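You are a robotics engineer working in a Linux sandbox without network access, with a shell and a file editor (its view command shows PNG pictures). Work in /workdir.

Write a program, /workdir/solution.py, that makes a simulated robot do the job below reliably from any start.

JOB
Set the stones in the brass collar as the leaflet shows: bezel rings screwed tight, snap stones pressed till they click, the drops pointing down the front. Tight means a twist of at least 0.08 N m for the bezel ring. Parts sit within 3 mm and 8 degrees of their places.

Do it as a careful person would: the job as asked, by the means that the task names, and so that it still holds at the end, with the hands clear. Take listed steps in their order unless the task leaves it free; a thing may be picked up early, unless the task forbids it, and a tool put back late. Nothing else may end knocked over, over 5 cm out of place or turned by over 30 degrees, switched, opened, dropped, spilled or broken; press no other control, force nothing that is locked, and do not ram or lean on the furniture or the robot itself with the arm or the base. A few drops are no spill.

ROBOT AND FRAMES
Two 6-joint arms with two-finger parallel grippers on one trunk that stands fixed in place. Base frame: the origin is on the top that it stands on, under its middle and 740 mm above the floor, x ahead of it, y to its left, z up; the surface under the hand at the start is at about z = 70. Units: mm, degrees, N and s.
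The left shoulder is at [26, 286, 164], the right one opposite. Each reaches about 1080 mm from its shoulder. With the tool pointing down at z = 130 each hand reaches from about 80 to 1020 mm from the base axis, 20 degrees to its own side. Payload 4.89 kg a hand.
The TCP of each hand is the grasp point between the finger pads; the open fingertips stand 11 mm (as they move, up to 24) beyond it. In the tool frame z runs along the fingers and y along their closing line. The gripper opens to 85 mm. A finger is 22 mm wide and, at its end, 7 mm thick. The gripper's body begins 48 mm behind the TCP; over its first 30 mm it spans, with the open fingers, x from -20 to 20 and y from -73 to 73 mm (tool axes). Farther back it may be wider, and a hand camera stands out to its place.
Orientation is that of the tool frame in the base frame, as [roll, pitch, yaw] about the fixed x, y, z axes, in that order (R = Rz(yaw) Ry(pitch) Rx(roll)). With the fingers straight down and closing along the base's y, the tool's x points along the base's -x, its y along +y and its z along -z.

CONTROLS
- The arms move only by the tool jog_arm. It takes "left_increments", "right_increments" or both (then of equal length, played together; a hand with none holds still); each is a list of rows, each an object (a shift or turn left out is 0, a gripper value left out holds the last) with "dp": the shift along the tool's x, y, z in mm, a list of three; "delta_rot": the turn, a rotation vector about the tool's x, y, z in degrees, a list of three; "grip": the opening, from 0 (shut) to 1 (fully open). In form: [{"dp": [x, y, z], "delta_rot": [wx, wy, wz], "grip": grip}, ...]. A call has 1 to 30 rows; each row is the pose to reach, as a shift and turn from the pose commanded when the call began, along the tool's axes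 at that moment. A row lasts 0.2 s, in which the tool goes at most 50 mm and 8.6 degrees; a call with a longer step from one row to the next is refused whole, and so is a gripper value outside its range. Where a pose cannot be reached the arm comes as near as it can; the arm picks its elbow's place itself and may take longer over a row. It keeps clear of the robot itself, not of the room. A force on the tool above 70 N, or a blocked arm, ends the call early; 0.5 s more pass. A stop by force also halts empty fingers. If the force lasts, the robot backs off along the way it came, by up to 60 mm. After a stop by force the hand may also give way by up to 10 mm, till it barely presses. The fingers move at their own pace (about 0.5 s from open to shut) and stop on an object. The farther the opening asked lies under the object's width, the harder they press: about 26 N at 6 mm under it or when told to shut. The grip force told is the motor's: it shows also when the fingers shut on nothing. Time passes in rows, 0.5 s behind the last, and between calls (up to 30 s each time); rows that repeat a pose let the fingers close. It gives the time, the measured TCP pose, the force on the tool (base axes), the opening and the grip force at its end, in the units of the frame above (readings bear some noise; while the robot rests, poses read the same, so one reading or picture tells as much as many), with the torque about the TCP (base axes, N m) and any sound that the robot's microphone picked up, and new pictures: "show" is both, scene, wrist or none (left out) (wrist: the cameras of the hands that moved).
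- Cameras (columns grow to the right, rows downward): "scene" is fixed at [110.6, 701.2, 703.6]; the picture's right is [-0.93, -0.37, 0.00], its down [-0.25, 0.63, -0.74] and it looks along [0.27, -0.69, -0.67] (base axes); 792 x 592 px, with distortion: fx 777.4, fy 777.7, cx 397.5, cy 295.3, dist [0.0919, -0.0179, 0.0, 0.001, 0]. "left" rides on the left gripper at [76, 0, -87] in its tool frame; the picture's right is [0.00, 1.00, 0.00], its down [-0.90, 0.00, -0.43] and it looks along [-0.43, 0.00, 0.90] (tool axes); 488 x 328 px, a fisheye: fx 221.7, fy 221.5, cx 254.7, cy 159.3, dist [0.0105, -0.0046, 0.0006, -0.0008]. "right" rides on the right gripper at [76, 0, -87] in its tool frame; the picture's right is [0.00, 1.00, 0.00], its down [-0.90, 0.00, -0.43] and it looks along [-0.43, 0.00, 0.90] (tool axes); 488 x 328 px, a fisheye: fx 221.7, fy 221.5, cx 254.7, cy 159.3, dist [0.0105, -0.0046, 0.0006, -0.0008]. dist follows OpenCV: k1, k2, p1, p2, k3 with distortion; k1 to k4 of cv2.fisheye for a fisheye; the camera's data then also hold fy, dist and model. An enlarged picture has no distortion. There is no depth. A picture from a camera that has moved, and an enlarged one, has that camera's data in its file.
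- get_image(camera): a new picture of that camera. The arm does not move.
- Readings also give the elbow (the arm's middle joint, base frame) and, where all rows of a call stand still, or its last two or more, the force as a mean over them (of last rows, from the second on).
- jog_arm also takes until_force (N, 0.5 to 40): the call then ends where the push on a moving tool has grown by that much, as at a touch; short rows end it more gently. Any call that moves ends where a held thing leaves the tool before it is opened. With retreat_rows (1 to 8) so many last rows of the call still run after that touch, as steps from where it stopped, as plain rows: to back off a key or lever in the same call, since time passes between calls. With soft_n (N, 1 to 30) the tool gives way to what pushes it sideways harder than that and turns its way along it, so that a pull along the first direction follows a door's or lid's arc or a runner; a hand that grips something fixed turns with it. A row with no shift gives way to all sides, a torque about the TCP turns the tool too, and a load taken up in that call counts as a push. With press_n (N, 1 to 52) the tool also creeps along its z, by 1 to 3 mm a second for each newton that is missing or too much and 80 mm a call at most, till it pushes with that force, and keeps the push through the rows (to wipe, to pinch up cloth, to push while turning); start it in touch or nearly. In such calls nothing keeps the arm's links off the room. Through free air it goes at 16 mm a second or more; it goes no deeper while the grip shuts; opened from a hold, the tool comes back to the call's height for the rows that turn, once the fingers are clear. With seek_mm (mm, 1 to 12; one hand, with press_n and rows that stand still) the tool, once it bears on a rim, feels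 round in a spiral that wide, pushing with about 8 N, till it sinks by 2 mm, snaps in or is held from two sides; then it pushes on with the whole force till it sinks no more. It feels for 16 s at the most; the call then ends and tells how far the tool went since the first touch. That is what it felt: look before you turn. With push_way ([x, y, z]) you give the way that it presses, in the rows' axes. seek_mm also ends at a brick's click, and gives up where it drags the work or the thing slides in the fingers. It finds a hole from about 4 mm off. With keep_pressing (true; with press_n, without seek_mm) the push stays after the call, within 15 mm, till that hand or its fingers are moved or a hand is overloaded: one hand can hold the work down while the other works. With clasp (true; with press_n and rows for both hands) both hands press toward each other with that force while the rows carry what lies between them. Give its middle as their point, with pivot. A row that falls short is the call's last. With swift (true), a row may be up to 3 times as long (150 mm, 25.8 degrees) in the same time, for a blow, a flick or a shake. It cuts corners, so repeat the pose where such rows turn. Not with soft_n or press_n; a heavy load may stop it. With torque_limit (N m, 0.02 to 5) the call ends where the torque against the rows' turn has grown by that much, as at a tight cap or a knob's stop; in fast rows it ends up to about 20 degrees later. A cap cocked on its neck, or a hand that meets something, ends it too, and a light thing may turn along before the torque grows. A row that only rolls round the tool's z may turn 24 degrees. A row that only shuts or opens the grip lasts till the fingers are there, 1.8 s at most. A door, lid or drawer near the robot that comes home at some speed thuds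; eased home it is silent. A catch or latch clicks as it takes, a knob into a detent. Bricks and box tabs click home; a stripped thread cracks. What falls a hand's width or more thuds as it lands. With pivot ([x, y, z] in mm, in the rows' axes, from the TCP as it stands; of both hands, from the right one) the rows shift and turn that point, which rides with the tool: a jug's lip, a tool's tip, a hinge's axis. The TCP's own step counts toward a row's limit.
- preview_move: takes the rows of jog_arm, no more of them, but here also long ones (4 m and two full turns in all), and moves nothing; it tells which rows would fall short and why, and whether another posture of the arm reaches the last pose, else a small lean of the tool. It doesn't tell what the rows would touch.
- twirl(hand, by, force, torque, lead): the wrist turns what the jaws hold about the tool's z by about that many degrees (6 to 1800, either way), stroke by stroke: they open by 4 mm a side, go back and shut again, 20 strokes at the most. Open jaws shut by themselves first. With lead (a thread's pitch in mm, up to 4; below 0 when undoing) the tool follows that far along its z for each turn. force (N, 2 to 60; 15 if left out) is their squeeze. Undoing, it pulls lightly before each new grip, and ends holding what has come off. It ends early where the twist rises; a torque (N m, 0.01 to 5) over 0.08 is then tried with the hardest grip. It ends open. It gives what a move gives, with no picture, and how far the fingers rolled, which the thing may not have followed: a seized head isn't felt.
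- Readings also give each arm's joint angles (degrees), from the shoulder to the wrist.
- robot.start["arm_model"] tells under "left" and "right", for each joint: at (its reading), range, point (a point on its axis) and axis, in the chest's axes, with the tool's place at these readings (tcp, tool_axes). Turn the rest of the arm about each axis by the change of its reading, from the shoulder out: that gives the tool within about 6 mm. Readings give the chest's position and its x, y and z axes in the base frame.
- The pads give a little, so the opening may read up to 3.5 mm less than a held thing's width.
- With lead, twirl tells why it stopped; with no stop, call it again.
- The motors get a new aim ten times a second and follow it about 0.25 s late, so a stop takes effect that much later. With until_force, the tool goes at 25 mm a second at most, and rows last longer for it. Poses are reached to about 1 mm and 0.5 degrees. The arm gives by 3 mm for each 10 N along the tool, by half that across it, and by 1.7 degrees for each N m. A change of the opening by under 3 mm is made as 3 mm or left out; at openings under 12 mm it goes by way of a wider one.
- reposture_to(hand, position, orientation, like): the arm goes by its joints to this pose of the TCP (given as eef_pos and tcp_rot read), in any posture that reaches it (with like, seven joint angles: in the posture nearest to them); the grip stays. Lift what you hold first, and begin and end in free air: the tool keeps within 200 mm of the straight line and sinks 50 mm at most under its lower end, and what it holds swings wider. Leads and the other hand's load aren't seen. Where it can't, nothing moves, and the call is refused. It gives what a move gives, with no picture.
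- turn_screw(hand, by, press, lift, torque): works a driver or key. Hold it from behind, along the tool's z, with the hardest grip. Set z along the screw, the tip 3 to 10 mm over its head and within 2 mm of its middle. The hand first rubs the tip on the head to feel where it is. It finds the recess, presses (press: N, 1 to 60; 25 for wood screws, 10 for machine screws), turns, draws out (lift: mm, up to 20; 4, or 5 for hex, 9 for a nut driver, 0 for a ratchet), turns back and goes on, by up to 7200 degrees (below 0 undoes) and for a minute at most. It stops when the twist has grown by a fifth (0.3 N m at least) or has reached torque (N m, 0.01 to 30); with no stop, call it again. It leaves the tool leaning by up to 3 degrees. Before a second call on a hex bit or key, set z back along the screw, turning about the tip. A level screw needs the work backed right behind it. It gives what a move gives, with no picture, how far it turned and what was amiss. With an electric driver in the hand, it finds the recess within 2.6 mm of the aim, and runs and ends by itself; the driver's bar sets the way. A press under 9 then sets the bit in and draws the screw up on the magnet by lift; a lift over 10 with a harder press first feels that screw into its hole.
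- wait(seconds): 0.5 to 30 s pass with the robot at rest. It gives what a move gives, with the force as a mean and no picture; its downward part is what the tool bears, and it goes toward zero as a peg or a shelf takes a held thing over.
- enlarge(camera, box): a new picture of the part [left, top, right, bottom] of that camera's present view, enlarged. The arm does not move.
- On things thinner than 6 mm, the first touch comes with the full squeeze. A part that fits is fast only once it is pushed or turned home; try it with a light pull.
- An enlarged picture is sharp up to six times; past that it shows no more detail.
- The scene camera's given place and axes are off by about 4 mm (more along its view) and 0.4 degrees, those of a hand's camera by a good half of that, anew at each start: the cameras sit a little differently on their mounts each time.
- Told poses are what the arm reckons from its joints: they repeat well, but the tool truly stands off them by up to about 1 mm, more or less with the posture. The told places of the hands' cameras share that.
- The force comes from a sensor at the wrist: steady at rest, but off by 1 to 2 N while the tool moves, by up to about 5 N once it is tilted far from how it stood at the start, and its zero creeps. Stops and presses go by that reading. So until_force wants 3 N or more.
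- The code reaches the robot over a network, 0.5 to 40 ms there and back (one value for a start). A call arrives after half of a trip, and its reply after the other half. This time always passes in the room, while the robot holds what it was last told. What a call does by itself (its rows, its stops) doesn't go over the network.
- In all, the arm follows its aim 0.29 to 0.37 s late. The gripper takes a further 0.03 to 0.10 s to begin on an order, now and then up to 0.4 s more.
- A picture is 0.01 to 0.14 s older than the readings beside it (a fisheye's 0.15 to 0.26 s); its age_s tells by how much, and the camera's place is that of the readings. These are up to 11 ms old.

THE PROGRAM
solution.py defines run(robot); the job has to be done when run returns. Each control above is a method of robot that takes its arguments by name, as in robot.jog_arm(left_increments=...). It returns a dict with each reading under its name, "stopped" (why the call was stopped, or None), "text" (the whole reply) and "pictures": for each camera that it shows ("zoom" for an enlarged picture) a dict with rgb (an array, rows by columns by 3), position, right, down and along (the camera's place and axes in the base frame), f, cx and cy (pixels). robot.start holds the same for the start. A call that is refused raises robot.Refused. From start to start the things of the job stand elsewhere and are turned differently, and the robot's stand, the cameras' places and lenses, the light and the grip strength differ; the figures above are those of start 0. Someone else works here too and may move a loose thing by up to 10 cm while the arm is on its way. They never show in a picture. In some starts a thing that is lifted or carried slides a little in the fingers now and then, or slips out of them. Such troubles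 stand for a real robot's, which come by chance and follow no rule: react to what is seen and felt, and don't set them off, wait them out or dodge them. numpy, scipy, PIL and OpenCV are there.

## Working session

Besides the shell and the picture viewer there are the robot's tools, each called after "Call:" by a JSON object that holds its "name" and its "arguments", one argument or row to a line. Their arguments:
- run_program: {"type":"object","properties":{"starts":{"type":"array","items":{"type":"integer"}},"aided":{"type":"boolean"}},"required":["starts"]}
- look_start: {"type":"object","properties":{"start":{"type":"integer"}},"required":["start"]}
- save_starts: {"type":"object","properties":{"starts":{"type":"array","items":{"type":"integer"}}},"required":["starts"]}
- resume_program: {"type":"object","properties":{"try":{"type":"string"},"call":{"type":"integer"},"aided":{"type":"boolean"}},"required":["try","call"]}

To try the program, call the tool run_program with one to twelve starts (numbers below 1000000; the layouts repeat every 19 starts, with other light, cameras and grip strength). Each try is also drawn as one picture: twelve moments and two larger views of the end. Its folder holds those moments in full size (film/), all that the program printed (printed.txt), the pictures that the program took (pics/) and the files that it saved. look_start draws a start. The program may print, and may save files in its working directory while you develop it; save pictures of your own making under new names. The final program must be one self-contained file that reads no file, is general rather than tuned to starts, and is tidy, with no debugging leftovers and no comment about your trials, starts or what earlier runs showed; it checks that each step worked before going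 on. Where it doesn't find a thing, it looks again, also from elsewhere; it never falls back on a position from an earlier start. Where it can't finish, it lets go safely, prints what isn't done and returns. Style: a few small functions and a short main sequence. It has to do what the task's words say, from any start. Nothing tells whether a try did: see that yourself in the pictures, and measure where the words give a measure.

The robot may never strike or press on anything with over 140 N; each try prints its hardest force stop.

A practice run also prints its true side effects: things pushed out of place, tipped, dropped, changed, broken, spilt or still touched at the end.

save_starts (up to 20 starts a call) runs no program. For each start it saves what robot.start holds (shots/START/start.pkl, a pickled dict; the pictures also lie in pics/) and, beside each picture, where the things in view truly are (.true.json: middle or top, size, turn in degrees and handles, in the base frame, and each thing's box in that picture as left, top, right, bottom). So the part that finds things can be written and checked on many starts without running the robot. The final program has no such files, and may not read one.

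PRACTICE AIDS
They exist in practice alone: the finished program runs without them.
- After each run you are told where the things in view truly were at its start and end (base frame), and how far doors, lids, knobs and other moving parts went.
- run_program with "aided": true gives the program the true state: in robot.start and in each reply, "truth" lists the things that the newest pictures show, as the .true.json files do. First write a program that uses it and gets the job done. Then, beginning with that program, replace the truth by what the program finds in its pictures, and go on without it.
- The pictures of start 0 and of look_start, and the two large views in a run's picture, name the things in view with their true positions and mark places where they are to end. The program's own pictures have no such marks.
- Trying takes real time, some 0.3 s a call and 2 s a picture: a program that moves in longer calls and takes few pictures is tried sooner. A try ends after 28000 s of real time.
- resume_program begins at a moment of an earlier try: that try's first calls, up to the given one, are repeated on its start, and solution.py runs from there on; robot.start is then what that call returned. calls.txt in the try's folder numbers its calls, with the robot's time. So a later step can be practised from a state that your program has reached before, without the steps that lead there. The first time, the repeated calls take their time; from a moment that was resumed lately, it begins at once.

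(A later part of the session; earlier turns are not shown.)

Call:
{"name": "run_program", "arguments": {
  "starts": [144,152,153,154,155,156,157,158,159,160,161,163]
}}

```text
start 144: the program ran to its end; ended at 1092 s after 850 calls; force stops 0; side effects: none; picture: runs/025_start144/film.png
truly, at the start (base frame, mm): turquoise stone middle [152.0, 134.0, 12.0], turned -103.0 degrees; lapis stone middle [228.0, 219.0, 12.0], turned -103.0 degrees; turquoise stone middle [164.0, 183.0, 12.0], turned -103.0 degrees; bezel ring middle [284.0, 211.0, 11.0], turned -103.0 degrees; bezel ring middle [272.0, 158.0, 11.0], turned -103.0 degrees; bezel ring middle [259.0, 104.0, 11.0], turned -103.0 degrees; pink drop snap stone middle [218.0, -319.0, 10.0], turned -102.0 degrees; pink drop snap stone middle [208.0, -367.0, 10.0], turned -102.0 degrees; red snap stone middle [201.0, -417.0, 10.0], turned -102.0 degrees; red snap stone middle [305.0, -337.0, 10.0], turned -102.0 degrees; pearl snap stone middle [295.0, -386.0, 10.0], turned -102.0 degrees; pearl snap stone middle [284.0, -435.0, 10.0], turned -102.0 degrees; leaflet middle [542.0, -100.0, 203.0], turned -90.0 degrees; leaflet middle [773.0, -100.0, 203.0], turned 90.0 degrees; amethyst stone middle [206.0, 121.0, 12.0], turned -103.0 degrees; brass collar middle [210.0, -100.0, 25.0], turned -90.0 degrees
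truly, at the end (base frame, mm): turquoise stone middle [165.0, -155.0, 32.0], turned -104.0 degrees; lapis stone middle [148.0, -98.0, 32.0], turned -104.0 degrees; turquoise stone middle [168.0, -42.0, 32.0], turned -105.0 degrees; bezel ring middle [148.0, -98.0, 31.0], turned -104.0 degrees; bezel ring middle [169.0, -42.0, 31.0], turned -105.0 degrees; bezel ring middle [165.0, -155.0, 31.0], turned -108.0 degrees; pink drop snap stone middle [126.0, -63.0, 30.0], turned -92.0 degrees; pink drop snap stone middle [123.0, -132.0, 30.0], turned -91.0 degrees; red snap stone middle [198.0, -175.0, 30.0], turned 31.0 degrees; red snap stone middle [203.0, -25.0, 30.0], turned -104.0 degrees; pearl snap stone middle [232.0, -24.0, 30.0], turned 167.0 degrees; pearl snap stone middle [227.0, -177.0, 30.0], turned 167.0 degrees
481 right bezel ring: it has slid in the fingers
sim 1092 s, real 1135 s, 127 pictures

start 152: the program ran to its end; ended at 995 s after 706 calls; force stops 0; side effects: none; picture: runs/025_start152/film.png
truly, at the start (base frame, mm): turquoise stone middle [271.0, 192.0, 12.0], turned -109.0 degrees; lapis stone middle [356.0, 268.0, 12.0], turned -109.0 degrees; turquoise stone middle [287.0, 239.0, 12.0], turned -109.0 degrees; bezel ring middle [410.0, 254.0, 11.0], turned -109.0 degrees; bezel ring middle [392.0, 202.0, 11.0], turned -109.0 degrees; bezel ring middle [374.0, 150.0, 11.0], turned -109.0 degrees; pink drop snap stone middle [205.0, -303.0, 10.0], turned -77.0 degrees; pink drop snap stone middle [216.0, -352.0, 10.0], turned -77.0 degrees; red snap stone middle [231.0, -400.0, 10.0], turned -77.0 degrees; red snap stone middle [291.0, -283.0, 10.0], turned -77.0 degrees; pearl snap stone middle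 [302.0, -332.0, 10.0], turned -77.0 degrees; pearl snap stone middle [314.0, -381.0, 10.0], turned -77.0 degrees; leaflet middle [638.0, -45.0, 203.0], turned -89.0 degrees; stone tray middle [339.0, 221.0, 5.0], turned -109.0 degrees; amethyst stone middle [323.0, 173.0, 12.0], turned -109.0 degrees; jade stone middle [304.0, 286.0, 12.0], turned -109.0 degrees
truly, at the end (base frame, mm): turquoise stone middle [266.0, -106.0, 32.0], turned -107.0 degrees; lapis stone middle [248.0, -49.0, 32.0], turned -117.0 degrees; turquoise stone middle [267.0, 7.0, 32.0], turned -115.0 degrees; bezel ring middle [248.0, -50.0, 31.0], turned -108.0 degrees; bezel ring middle [266.0, 7.0, 31.0], turned -108.0 degrees; bezel ring middle [266.0, -106.0, 31.0], turned -109.0 degrees; pink drop snap stone middle [224.0, -15.0, 30.0], turned -91.0 degrees; pink drop snap stone middle [224.0, -84.0, 30.0], turned -90.0 degrees; red snap stone middle [300.0, -125.0, 30.0], turned -32.0 degrees; red snap stone middle [301.0, 26.0, 30.0], turned -77.0 degrees; pearl snap stone middle [329.0, 27.0, 30.0], turned -165.0 degrees; pearl snap stone middle [329.0, -126.0, 30.0], turned -168.0 degrees
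900 left pearl: it does not lie on its seat
sim 995 s, real 996 s, 122 pictures

start 153: the program ran to its end; ended at 984 s after 722 calls; force stops 0; side effects: none; picture: runs/025_start153/film.png
truly, at the start (base frame, mm): turquoise stone middle [169.0, 170.0, 12.0], turned -93.0 degrees; lapis stone middle [230.0, 267.0, 12.0], turned -93.0 degrees; turquoise stone middle [172.0, 220.0, 12.0], turned -93.0 degrees; bezel ring middle [286.0, 269.0, 11.0], turned -93.0 degrees; bezel ring middle [283.0, 214.0, 11.0], turned -93.0 degrees; bezel ring middle [279.0, 159.0, 11.0], turned -93.0 degrees; pink drop snap stone middle [241.0, -244.0, 10.0], turned -90.0 degrees; pink drop snap stone middle [240.0, -294.0, 10.0], turned -90.0 degrees; red snap stone middle [244.0, -344.0, 10.0], turned -90.0 degrees; red snap stone middle [329.0, -244.0, 10.0], turned -90.0 degrees; pearl snap stone middle [329.0, -294.0, 10.0], turned -90.0 degrees; pearl snap stone middle [329.0, -344.0, 10.0], turned -90.0 degrees; leaflet middle [632.0, -59.0, 203.0], turned -90.0 degrees; leaflet middle [873.0, -50.0, 203.0], turned 90.0 degrees; amethyst stone middle [224.0, 167.0, 12.0], turned -93.0 degrees; brass collar middle [310.0, -50.0, 25.0], turned -90.0 degrees
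truly, at the end (base frame, mm): turquoise stone middle [265.0, -106.0, 32.0], turned -94.0 degrees; lapis stone middle [249.0, -48.0, 32.0], turned -92.0 degrees; turquoise stone middle [270.0, 7.0, 32.0], turned -111.0 degrees; bezel ring middle [249.0, -48.0, 31.0], turned -96.0 degrees; bezel ring middle [270.0, 7.0, 31.0], turned -95.0 degrees; bezel ring middle [265.0, -105.0, 31.0], turned -97.0 degrees; pink drop snap stone middle [224.0, -81.0, 30.0], turned -92.0 degrees; pink drop snap stone middle [227.0, -13.0, 30.0], turned -93.0 degrees; red snap stone middle [298.0, -126.0, 30.0], turned -93.0 degrees; red snap stone middle [305.0, 25.0, 30.0], turned -94.0 degrees; pearl snap stone middle [334.0, 25.0, 30.0], turned 177.0 degrees; pearl snap stone middle [327.0, -128.0, 30.0], turned 177.0 degrees
sim 983 s, real 950 s, 113 pictures

start 154: the program ran to its end; ended at 1006 s after 753 calls; force stops 0; side effects: none; picture: runs/025_start154/film.png
truly, at the start (base frame, mm): turquoise stone middle [233.0, 170.0, 12.0], turned -63.0 degrees; lapis stone middle [237.0, 284.0, 12.0], turned -63.0 degrees; turquoise stone middle [211.0, 215.0, 12.0], turned -63.0 degrees; bezel ring middle [285.0, 314.0, 11.0], turned -63.0 degrees; bezel ring middle [310.0, 265.0, 11.0], turned -63.0 degrees; bezel ring middle [335.0, 216.0, 11.0], turned -63.0 degrees; pink drop snap stone middle [198.0, -251.0, 10.0], turned -86.0 degrees; pink drop snap stone middle [201.0, -301.0, 10.0], turned -86.0 degrees; red snap stone middle [208.0, -350.0, 10.0], turned -86.0 degrees; red snap stone middle [286.0, -245.0, 10.0], turned -86.0 degrees; pearl snap stone middle [289.0, -295.0, 10.0], turned -86.0 degrees; pearl snap stone middle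 [293.0, -345.0, 10.0], turned -86.0 degrees; leaflet middle [633.0, -122.0, 203.0], turned -90.0 degrees; leaflet middle [873.0, -50.0, 203.0], turned 90.0 degrees; setting tray middle [244.0, -298.0, 5.0], turned -86.0 degrees
truly, at the end (base frame, mm): turquoise stone middle [265.0, -105.0, 32.0], turned -65.0 degrees; lapis stone middle [248.0, -49.0, 32.0], turned -66.0 degrees; turquoise stone middle [269.0, 7.0, 32.0], turned -70.0 degrees; bezel ring middle [268.0, 7.0, 31.0], turned -65.0 degrees; bezel ring middle [248.0, -49.0, 31.0], turned -65.0 degrees; bezel ring middle [264.0, -106.0, 31.0], turned -73.0 degrees; pink drop snap stone middle [223.0, -82.0, 30.0], turned -92.0 degrees; pink drop snap stone middle [225.0, -14.0, 30.0], turned -93.0 degrees; red snap stone middle [298.0, -126.0, 30.0], turned -43.0 degrees; red snap stone middle [303.0, 25.0, 30.0], turned -88.0 degrees; pearl snap stone middle [332.0, 25.0, 30.0], turned -177.0 degrees; pearl snap stone middle [327.0, -128.0, 30.0], turned -178.0 degrees
sim 1005 s, real 1000 s, 113 pictures

start 155: the program ran to its end; ended at 990 s after 750 calls; force stops 0; side effects: none; picture: runs/025_start155/film.png
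truly, at the start (base frame, mm): turquoise stone middle [326.0, 163.0, 12.0], turned -86.0 degrees; lapis stone middle [373.0, 267.0, 12.0], turned -86.0 degrees; turquoise stone middle [322.0, 213.0, 12.0], turned -86.0 degrees; bezel ring middle [429.0, 276.0, 11.0], turned -86.0 degrees; bezel ring middle [433.0, 221.0, 11.0], turned -86.0 degrees; bezel ring middle [437.0, 166.0, 11.0], turned -86.0 degrees; pink drop snap stone middle [201.0, -290.0, 10.0], turned -95.0 degrees; pink drop snap stone middle [196.0, -340.0, 10.0], turned -95.0 degrees; red snap stone middle [196.0, -390.0, 10.0], turned -95.0 degrees; red snap stone middle [289.0, -298.0, 10.0], turned -95.0 degrees; pearl snap stone middle [285.0, -347.0, 10.0], turned -95.0 degrees; pearl snap stone middle [280.0, -397.0, 10.0], turned -95.0 degrees; leaflet middle [634.0, -22.0, 203.0], turned -90.0 degrees; amethyst stone middle [381.0, 167.0, 12.0], turned -86.0 degrees; stone tray middle [377.0, 217.0, 5.0], turned -86.0 degrees; jade stone middle [318.0, 263.0, 12.0], turned -86.0 degrees
truly, at the end (base frame, mm): turquoise stone middle [265.0, -103.0, 32.0], turned -89.0 degrees; lapis stone middle [250.0, -45.0, 32.0], turned -90.0 degrees; turquoise stone middle [273.0, 9.0, 32.0], turned -89.0 degrees; bezel ring middle [250.0, -46.0, 31.0], turned -90.0 degrees; bezel ring middle [273.0, 9.0, 31.0], turned -90.0 degrees; bezel ring middle [264.0, -103.0, 31.0], turned -90.0 degrees; pink drop snap stone middle [229.0, -10.0, 30.0], turned -94.0 degrees; pink drop snap stone middle [224.0, -78.0, 30.0], turned -95.0 degrees; red snap stone middle [297.0, -125.0, 30.0], turned 37.0 degrees; red snap stone middle [308.0, 25.0, 30.0], turned -99.0 degrees; pearl snap stone middle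 [337.0, 24.0, 30.0], turned 171.0 degrees; pearl snap stone middle [325.0, -128.0, 30.0], turned 171.0 degrees
sim 989 s, real 968 s, 113 pictures

start 156: the program ran to its end; ended at 990 s after 722 calls; force stops 0; side effects: none; picture: runs/025_start156/film.png
truly, at the start (base frame, mm): turquoise stone middle [169.0, 189.0, 12.0], turned -83.0 degrees; lapis stone middle [212.0, 294.0, 12.0], turned -83.0 degrees; turquoise stone middle [164.0, 238.0, 12.0], turned -83.0 degrees; bezel ring middle [267.0, 306.0, 11.0], turned -83.0 degrees; bezel ring middle [274.0, 251.0, 11.0], turned -83.0 degrees; bezel ring middle [280.0, 197.0, 11.0], turned -83.0 degrees; pink drop snap stone middle [297.0, -275.0, 10.0], turned -110.0 degrees; pink drop snap stone middle [280.0, -322.0, 10.0], turned -110.0 degrees; red snap stone middle [267.0, -371.0, 10.0], turned -110.0 degrees; red snap stone middle [381.0, -305.0, 10.0], turned -110.0 degrees; pearl snap stone middle [364.0, -352.0, 10.0], turned -110.0 degrees; pearl snap stone middle [347.0, -400.0, 10.0], turned -110.0 degrees; leaflet middle [640.0, -51.0, 203.0], turned -90.0 degrees; setting tray middle [322.0, -337.0, 5.0], turned -110.0 degrees; leaflet middle [873.0, -50.0, 203.0], turned 90.0 degrees; brass collar middle [310.0, -50.0, 25.0], turned -90.0 degrees
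truly, at the end (base frame, mm): turquoise stone middle [264.0, -105.0, 32.0], turned -78.0 degrees; lapis stone middle [248.0, -47.0, 32.0], turned -79.0 degrees; turquoise stone middle [269.0, 8.0, 32.0], turned -85.0 degrees; bezel ring middle [269.0, 8.0, 31.0], turned -86.0 degrees; bezel ring middle [248.0, -48.0, 31.0], turned -85.0 degrees; bezel ring middle [264.0, -105.0, 31.0], turned -84.0 degrees; pink drop snap stone middle [226.0, -12.0, 30.0], turned -93.0 degrees; pink drop snap stone middle [223.0, -81.0, 30.0], turned -93.0 degrees; red snap stone middle [297.0, -125.0, 30.0], turned -119.0 degrees; red snap stone middle [304.0, 25.0, 30.0], turned -113.0 degrees; pearl snap stone middle [333.0, 25.0, 30.0], turned 157.0 degrees; pearl snap stone middle [325.0, -128.0, 30.0], turned 157.0 degrees
sim 990 s, real 992 s, 113 pictures

start 157: the program ran to its end; ended at 977 s after 704 calls; force stops 0; side effects: none; picture: runs/025_start157/film.png
truly, at the start (base frame, mm): turquoise stone middle [312.0, 258.0, 12.0], turned -71.0 degrees; lapis stone middle [331.0, 371.0, 12.0], turned -71.0 degrees; turquoise stone middle [295.0, 305.0, 12.0], turned -71.0 degrees; bezel ring middle [382.0, 394.0, 11.0], turned -71.0 degrees; bezel ring middle [400.0, 342.0, 11.0], turned -71.0 degrees; bezel ring middle [418.0, 290.0, 11.0], turned -71.0 degrees; pink drop snap stone middle [173.0, -159.0, 10.0], turned -102.0 degrees; pink drop snap stone middle [163.0, -208.0, 10.0], turned -102.0 degrees; red snap stone middle [156.0, -257.0, 10.0], turned -102.0 degrees; red snap stone middle [260.0, -177.0, 10.0], turned -102.0 degrees; pearl snap stone middle [249.0, -226.0, 10.0], turned -102.0 degrees; pearl snap stone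 middle [239.0, -275.0, 10.0], turned -102.0 degrees; leaflet middle [635.0, 48.0, 203.0], turned -91.0 degrees; leaflet middle [873.0, 50.0, 203.0], turned 90.0 degrees; brass collar middle [310.0, 50.0, 25.0], turned -90.0 degrees
truly, at the end (base frame, mm): turquoise stone middle [269.0, 108.0, 32.0], turned -70.0 degrees; lapis stone middle [248.0, 54.0, 32.0], turned -73.0 degrees; turquoise stone middle [264.0, -4.0, 32.0], turned -70.0 degrees; bezel ring middle [264.0, -4.0, 31.0], turned -74.0 degrees; bezel ring middle [249.0, 53.0, 31.0], turned -74.0 degrees; bezel ring middle [270.0, 109.0, 31.0], turned -74.0 degrees; pink drop snap stone middle [223.0, 20.0, 30.0], turned -93.0 degrees; pink drop snap stone middle [227.0, 89.0, 30.0], turned -92.0 degrees; red snap stone middle [297.0, -25.0, 30.0], turned -106.0 degrees; red snap stone middle [305.0, 126.0, 30.0], turned -105.0 degrees; pearl snap stone middle [326.0, -27.0, 30.0], turned 164.0 degrees; pearl snap stone middle [333.0, 126.0, 30.0], turned 166.0 degrees
sim 977 s, real 977 s, 113 pictures

start 158: the program ran to its end; ended at 1050 s after 790 calls; force stops 0; side effects: none; picture: runs/025_start158/film.png
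truly, at the start (base frame, mm): turquoise stone middle [229.0, 311.0, 12.0], turned -114.0 degrees; lapis stone middle [320.0, 379.0, 12.0], turned -114.0 degrees; turquoise stone middle [249.0, 356.0, 12.0], turned -114.0 degrees; bezel ring middle [373.0, 361.0, 11.0], turned -114.0 degrees; bezel ring middle [350.0, 311.0, 11.0], turned -114.0 degrees; bezel ring middle [328.0, 261.0, 11.0], turned -114.0 degrees; pink drop snap stone middle [171.0, -152.0, 10.0], turned -105.0 degrees; pink drop snap stone middle [158.0, -201.0, 10.0], turned -105.0 degrees; red snap stone middle [149.0, -250.0, 10.0], turned -105.0 degrees; red snap stone middle [257.0, -175.0, 10.0], turned -105.0 degrees; pearl snap stone middle [244.0, -223.0, 10.0], turned -105.0 degrees; pearl snap stone middle [231.0, -272.0, 10.0], turned -105.0 degrees; leaflet middle [642.0, 50.0, 203.0], turned -90.0 degrees; leaflet middle [873.0, 50.0, 203.0], turned 90.0 degrees; stone tray middle [299.0, 334.0, 5.0], turned -114.0 degrees; jade stone middle [269.0, 402.0, 12.0], turned -114.0 degrees
truly, at the end (base frame, mm): turquoise stone middle [267.0, 106.0, 32.0], turned -112.0 degrees; lapis stone middle [250.0, 50.0, 32.0], turned -111.0 degrees; turquoise stone middle [269.0, -7.0, 32.0], turned -110.0 degrees; bezel ring middle [269.0, -7.0, 31.0], turned -113.0 degrees; bezel ring middle [267.0, 106.0, 31.0], turned -112.0 degrees; bezel ring middle [249.0, 49.0, 31.0], turned -113.0 degrees; pink drop snap stone middle [226.0, 15.0, 30.0], turned -89.0 degrees; pink drop snap stone middle [225.0, 83.0, 30.0], turned -90.0 degrees; red snap stone middle [303.0, -25.0, 30.0], turned -103.0 degrees; red snap stone middle [301.0, 126.0, 30.0], turned -107.0 degrees; pearl snap stone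 middle [332.0, -26.0, 30.0], turned 166.0 degrees; pearl snap stone middle [329.0, 127.0, 30.0], turned 168.0 degrees
700 right pink drop: the fingers did not close on it
sim 1050 s, real 1018 s, 118 pictures

start 159: the program ran to its end; ended at 1214 s after 924 calls; force stops 0; side effects: none; picture: runs/025_start159/film.png
truly, at the start (base frame, mm): turquoise stone middle [319.0, 171.0, 12.0], turned -109.0 degrees; lapis stone middle [404.0, 248.0, 12.0], turned -109.0 degrees; turquoise stone middle [335.0, 218.0, 12.0], turned -109.0 degrees; bezel ring middle [458.0, 234.0, 11.0], turned -109.0 degrees; bezel ring middle [440.0, 182.0, 11.0], turned -109.0 degrees; bezel ring middle [422.0, 130.0, 11.0], turned -109.0 degrees; pink drop snap stone middle [214.0, -247.0, 10.0], turned -85.0 degrees; pink drop snap stone middle [218.0, -297.0, 10.0], turned -85.0 degrees; red snap stone middle [225.0, -347.0, 10.0], turned -85.0 degrees; red snap stone middle [302.0, -240.0, 10.0], turned -85.0 degrees; pearl snap stone middle [306.0, -290.0, 10.0], turned -85.0 degrees; pearl snap stone middle [310.0, -340.0, 10.0], turned -85.0 degrees; leaflet middle [635.0, -46.0, 203.0], turned -90.0 degrees; amethyst stone middle [371.0, 153.0, 12.0], turned -109.0 degrees; stone tray middle [387.0, 200.0, 5.0], turned -109.0 degrees; jade stone middle [352.0, 266.0, 12.0], turned -109.0 degrees
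truly, at the end (base frame, mm): turquoise stone middle [373.0, -49.0, 39.0], turned 140.0 degrees; lapis stone middle [249.0, -51.0, 32.0], turned -109.0 degrees; turquoise stone middle [267.0, 6.0, 32.0], turned -109.0 degrees; bezel ring middle [458.0, 234.0, 11.0], turned -109.0 degrees; bezel ring middle [440.0, 182.0, 11.0], turned -109.0 degrees; bezel ring middle [422.0, 130.0, 11.0], turned -109.0 degrees; pink drop snap stone middle [214.0, -247.0, 10.0], turned -85.0 degrees; pink drop snap stone middle [218.0, -297.0, 10.0], turned -85.0 degrees; red snap stone middle [225.0, -347.0, 10.0], turned -85.0 degrees; red snap stone middle [302.0, -240.0, 10.0], turned -85.0 degrees; pearl snap stone middle [306.0, -290.0, 10.0], turned -85.0 degrees; pearl snap stone middle [310.0, -340.0, 10.0], turned -85.0 degrees
215 right turquoise stone: stopped in row 13 (left hand): the held thing left the tool; the commanded pose is now the measured one
248 right turquoise stone: the fingers did not close on it
329 right turquoise stone: it does not go into its seat
477 right turquoise stone: none is to be seen within reach
590 right turquoise stone: none is to be seen within reach
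717 right turquoise stone: none is to be seen within reach
829 right turquoise stone: none is to be seen within reach
957 right turquoise stone: none is to be seen within reach
1080 right turquoise stone: none is to be seen within reach
1206 right turquoise stone: none is to be seen within reach
1209 Stopped: giving up on the right turquoise stone
1214 Not done: right turquoise stone
1214 Not done: middle bezel ring
1214 Not done: left bezel ring
1214 Not done: right bezel ring
1214 Not done: left pink drop
1214 Not done: right pink drop
1214 Not done: left red stone
1214 Not done: right red stone
1214 Not done: left pearl
1214 Not done: right pearl
sim 1214 s, real 947 s, 199 pictures

start 160: the program ran to its end; ended at 976 s after 734 calls; force stops 0; side effects: none; picture: runs/025_start160/film.png
truly, at the start (base frame, mm): turquoise stone middle [208.0, 183.0, 12.0], turned -96.0 degrees; lapis stone middle [273.0, 277.0, 12.0], turned -96.0 degrees; turquoise stone middle [213.0, 233.0, 12.0], turned -96.0 degrees; bezel ring middle [329.0, 277.0, 11.0], turned -96.0 degrees; bezel ring middle [323.0, 222.0, 11.0], turned -96.0 degrees; bezel ring middle [318.0, 167.0, 11.0], turned -96.0 degrees; pink drop snap stone middle [258.0, -268.0, 10.0], turned -126.0 degrees; pink drop snap stone middle [229.0, -308.0, 10.0], turned -126.0 degrees; red snap stone middle [203.0, -351.0, 10.0], turned -126.0 degrees; red snap stone middle [330.0, -320.0, 10.0], turned -126.0 degrees; pearl snap stone middle [301.0, -360.0, 10.0], turned -126.0 degrees; pearl snap stone middle [272.0, -401.0, 10.0], turned -126.0 degrees; leaflet middle [633.0, 4.0, 203.0], turned -91.0 degrees; leaflet middle [873.0, -50.0, 203.0], turned 90.0 degrees; amethyst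 stone middle [263.0, 178.0, 12.0], turned -96.0 degrees; brass collar middle [310.0, -50.0, 25.0], turned -90.0 degrees
truly, at the end (base frame, mm): turquoise stone middle [262.0, -104.0, 32.0], turned -94.0 degrees; lapis stone middle [248.0, -46.0, 32.0], turned -87.0 degrees; turquoise stone middle [270.0, 8.0, 32.0], turned -92.0 degrees; bezel ring middle [248.0, -47.0, 31.0], turned -99.0 degrees; bezel ring middle [270.0, 9.0, 31.0], turned -102.0 degrees; bezel ring middle [262.0, -104.0, 31.0], turned -100.0 degrees; pink drop snap stone middle [226.0, -11.0, 30.0], turned -93.0 degrees; pink drop snap stone middle [222.0, -79.0, 30.0], turned -94.0 degrees; red snap stone middle [295.0, -125.0, 30.0], turned -85.0 degrees; red snap stone middle [305.0, 25.0, 30.0], turned -129.0 degrees; pearl snap stone middle [334.0, 24.0, 30.0], turned 140.0 degrees; pearl snap stone middle [324.0, -128.0, 30.0], turned 142.0 degrees
sim 976 s, real 976 s, 113 pictures

start 161: the program ran to its end; ended at 1053 s after 796 calls; force stops 0; side effects: none; picture: runs/025_start161/film.png
truly, at the start (base frame, mm): turquoise stone middle [202.0, 297.0, 12.0], turned -103.0 degrees; lapis stone middle [278.0, 382.0, 12.0], turned -103.0 degrees; turquoise stone middle [213.0, 345.0, 12.0], turned -103.0 degrees; bezel ring middle [333.0, 374.0, 11.0], turned -103.0 degrees; bezel ring middle [321.0, 320.0, 11.0], turned -103.0 degrees; bezel ring middle [309.0, 267.0, 11.0], turned -103.0 degrees; pink drop snap stone middle [122.0, -183.0, 10.0], turned -81.0 degrees; pink drop snap stone middle [129.0, -232.0, 10.0], turned -81.0 degrees; red snap stone middle [141.0, -281.0, 10.0], turned -81.0 degrees; red snap stone middle [210.0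, -169.0, 10.0], turned -81.0 degrees; pearl snap stone middle [217.0, -219.0, 10.0], turned -81.0 degrees; pearl snap stone middle [225.0, -268.0, 10.0], turned -81.0 degrees; leaflet middle [637.0, 97.0, 203.0], turned -90.0 degrees; stone tray middle [266.0, 333.0, 5.0], turned -103.0 degrees; leaflet middle [873.0, 50.0, 203.0], turned 90.0 degrees; jade stone middle [224.0, 394.0, 12.0], turned -103.0 degrees
truly, at the end (base frame, mm): turquoise stone middle [269.0, 107.0, 32.0], turned -105.0 degrees; lapis stone middle [250.0, 51.0, 32.0], turned -105.0 degrees; turquoise stone middle [267.0, -6.0, 32.0], turned -148.0 degrees; bezel ring middle [267.0, -6.0, 31.0], turned -105.0 degrees; bezel ring middle [269.0, 107.0, 31.0], turned -104.0 degrees; bezel ring middle [250.0, 51.0, 31.0], turned -105.0 degrees; red snap stone middle [300.0, -26.0, 30.0], turned -37.0 degrees; pearl snap stone middle [329.0, -28.0, 30.0], turned -173.0 degrees
sim 1052 s, real 1056 s, 113 pictures

start 163: the program ran to its end; ended at 34 s after 20 calls; force stops 0; side effects: none; picture: runs/025_start163/film.png
truly, at the start (base frame, mm): turquoise stone middle [152.0, 134.0, 12.0], turned -103.0 degrees; lapis stone middle [228.0, 219.0, 12.0], turned -103.0 degrees; turquoise stone middle [164.0, 183.0, 12.0], turned -103.0 degrees; bezel ring middle [284.0, 211.0, 11.0], turned -103.0 degrees; bezel ring middle [272.0, 158.0, 11.0], turned -103.0 degrees; bezel ring middle [259.0, 104.0, 11.0], turned -103.0 degrees; pink drop snap stone middle [218.0, -319.0, 10.0], turned -102.0 degrees; pink drop snap stone middle [208.0, -367.0, 10.0], turned -102.0 degrees; red snap stone middle [201.0, -417.0, 10.0], turned -102.0 degrees; red snap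 stone middle [305.0, -337.0, 10.0], turned -102.0 degrees; pearl snap stone middle [295.0, -386.0, 10.0], turned -102.0 degrees; pearl snap stone middle [284.0, -435.0, 10.0], turned -102.0 degrees; leaflet middle [542.0, -100.0, 203.0], turned -90.0 degrees; leaflet middle [773.0, -100.0, 203.0], turned 90.0 degrees; setting tray middle [251.0, -377.0, 5.0], turned -102.0 degrees
truly, at the end (base frame, mm): lapis stone middle [228.0, 219.0, 12.0], turned -103.0 degrees; turquoise stone middle [164.0, 183.0, 12.0], turned -103.0 degrees; bezel ring middle [284.0, 211.0, 11.0], turned -103.0 degrees; bezel ring middle [272.0, 158.0, 11.0], turned -103.0 degrees; bezel ring middle [259.0, 104.0, 11.0], turned -103.0 degrees; pink drop snap stone middle [214.0, -320.0, 10.0], turned -103.0 degrees; pink drop snap stone middle [205.0, -370.0, 10.0], turned -102.0 degrees; red snap stone middle [198.0, -418.0, 10.0], turned -99.0 degrees; red snap stone middle [300.0, -338.0, 10.0], turned -100.0 degrees; pearl snap stone middle [293.0, -386.0, 10.0], turned -102.0 degrees; pearl snap stone middle [280.0, -435.0, 10.0], turned -97.0 degrees
26 Stopped: the collar is not to be seen
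34 Not done: middle lapis stone
34 Not done: left turquoise stone
34 Not done: right turquoise stone
34 Not done: middle bezel ring
34 Not done: left bezel ring
34 Not done: right bezel ring
34 Not done: left pink drop
34 Not done: right pink drop
34 Not done: left red stone
34 Not done: right red stone
34 Not done: left pearl
34 Not done: right pearl
sim 34 s, real 41 s, 4 pictures
```

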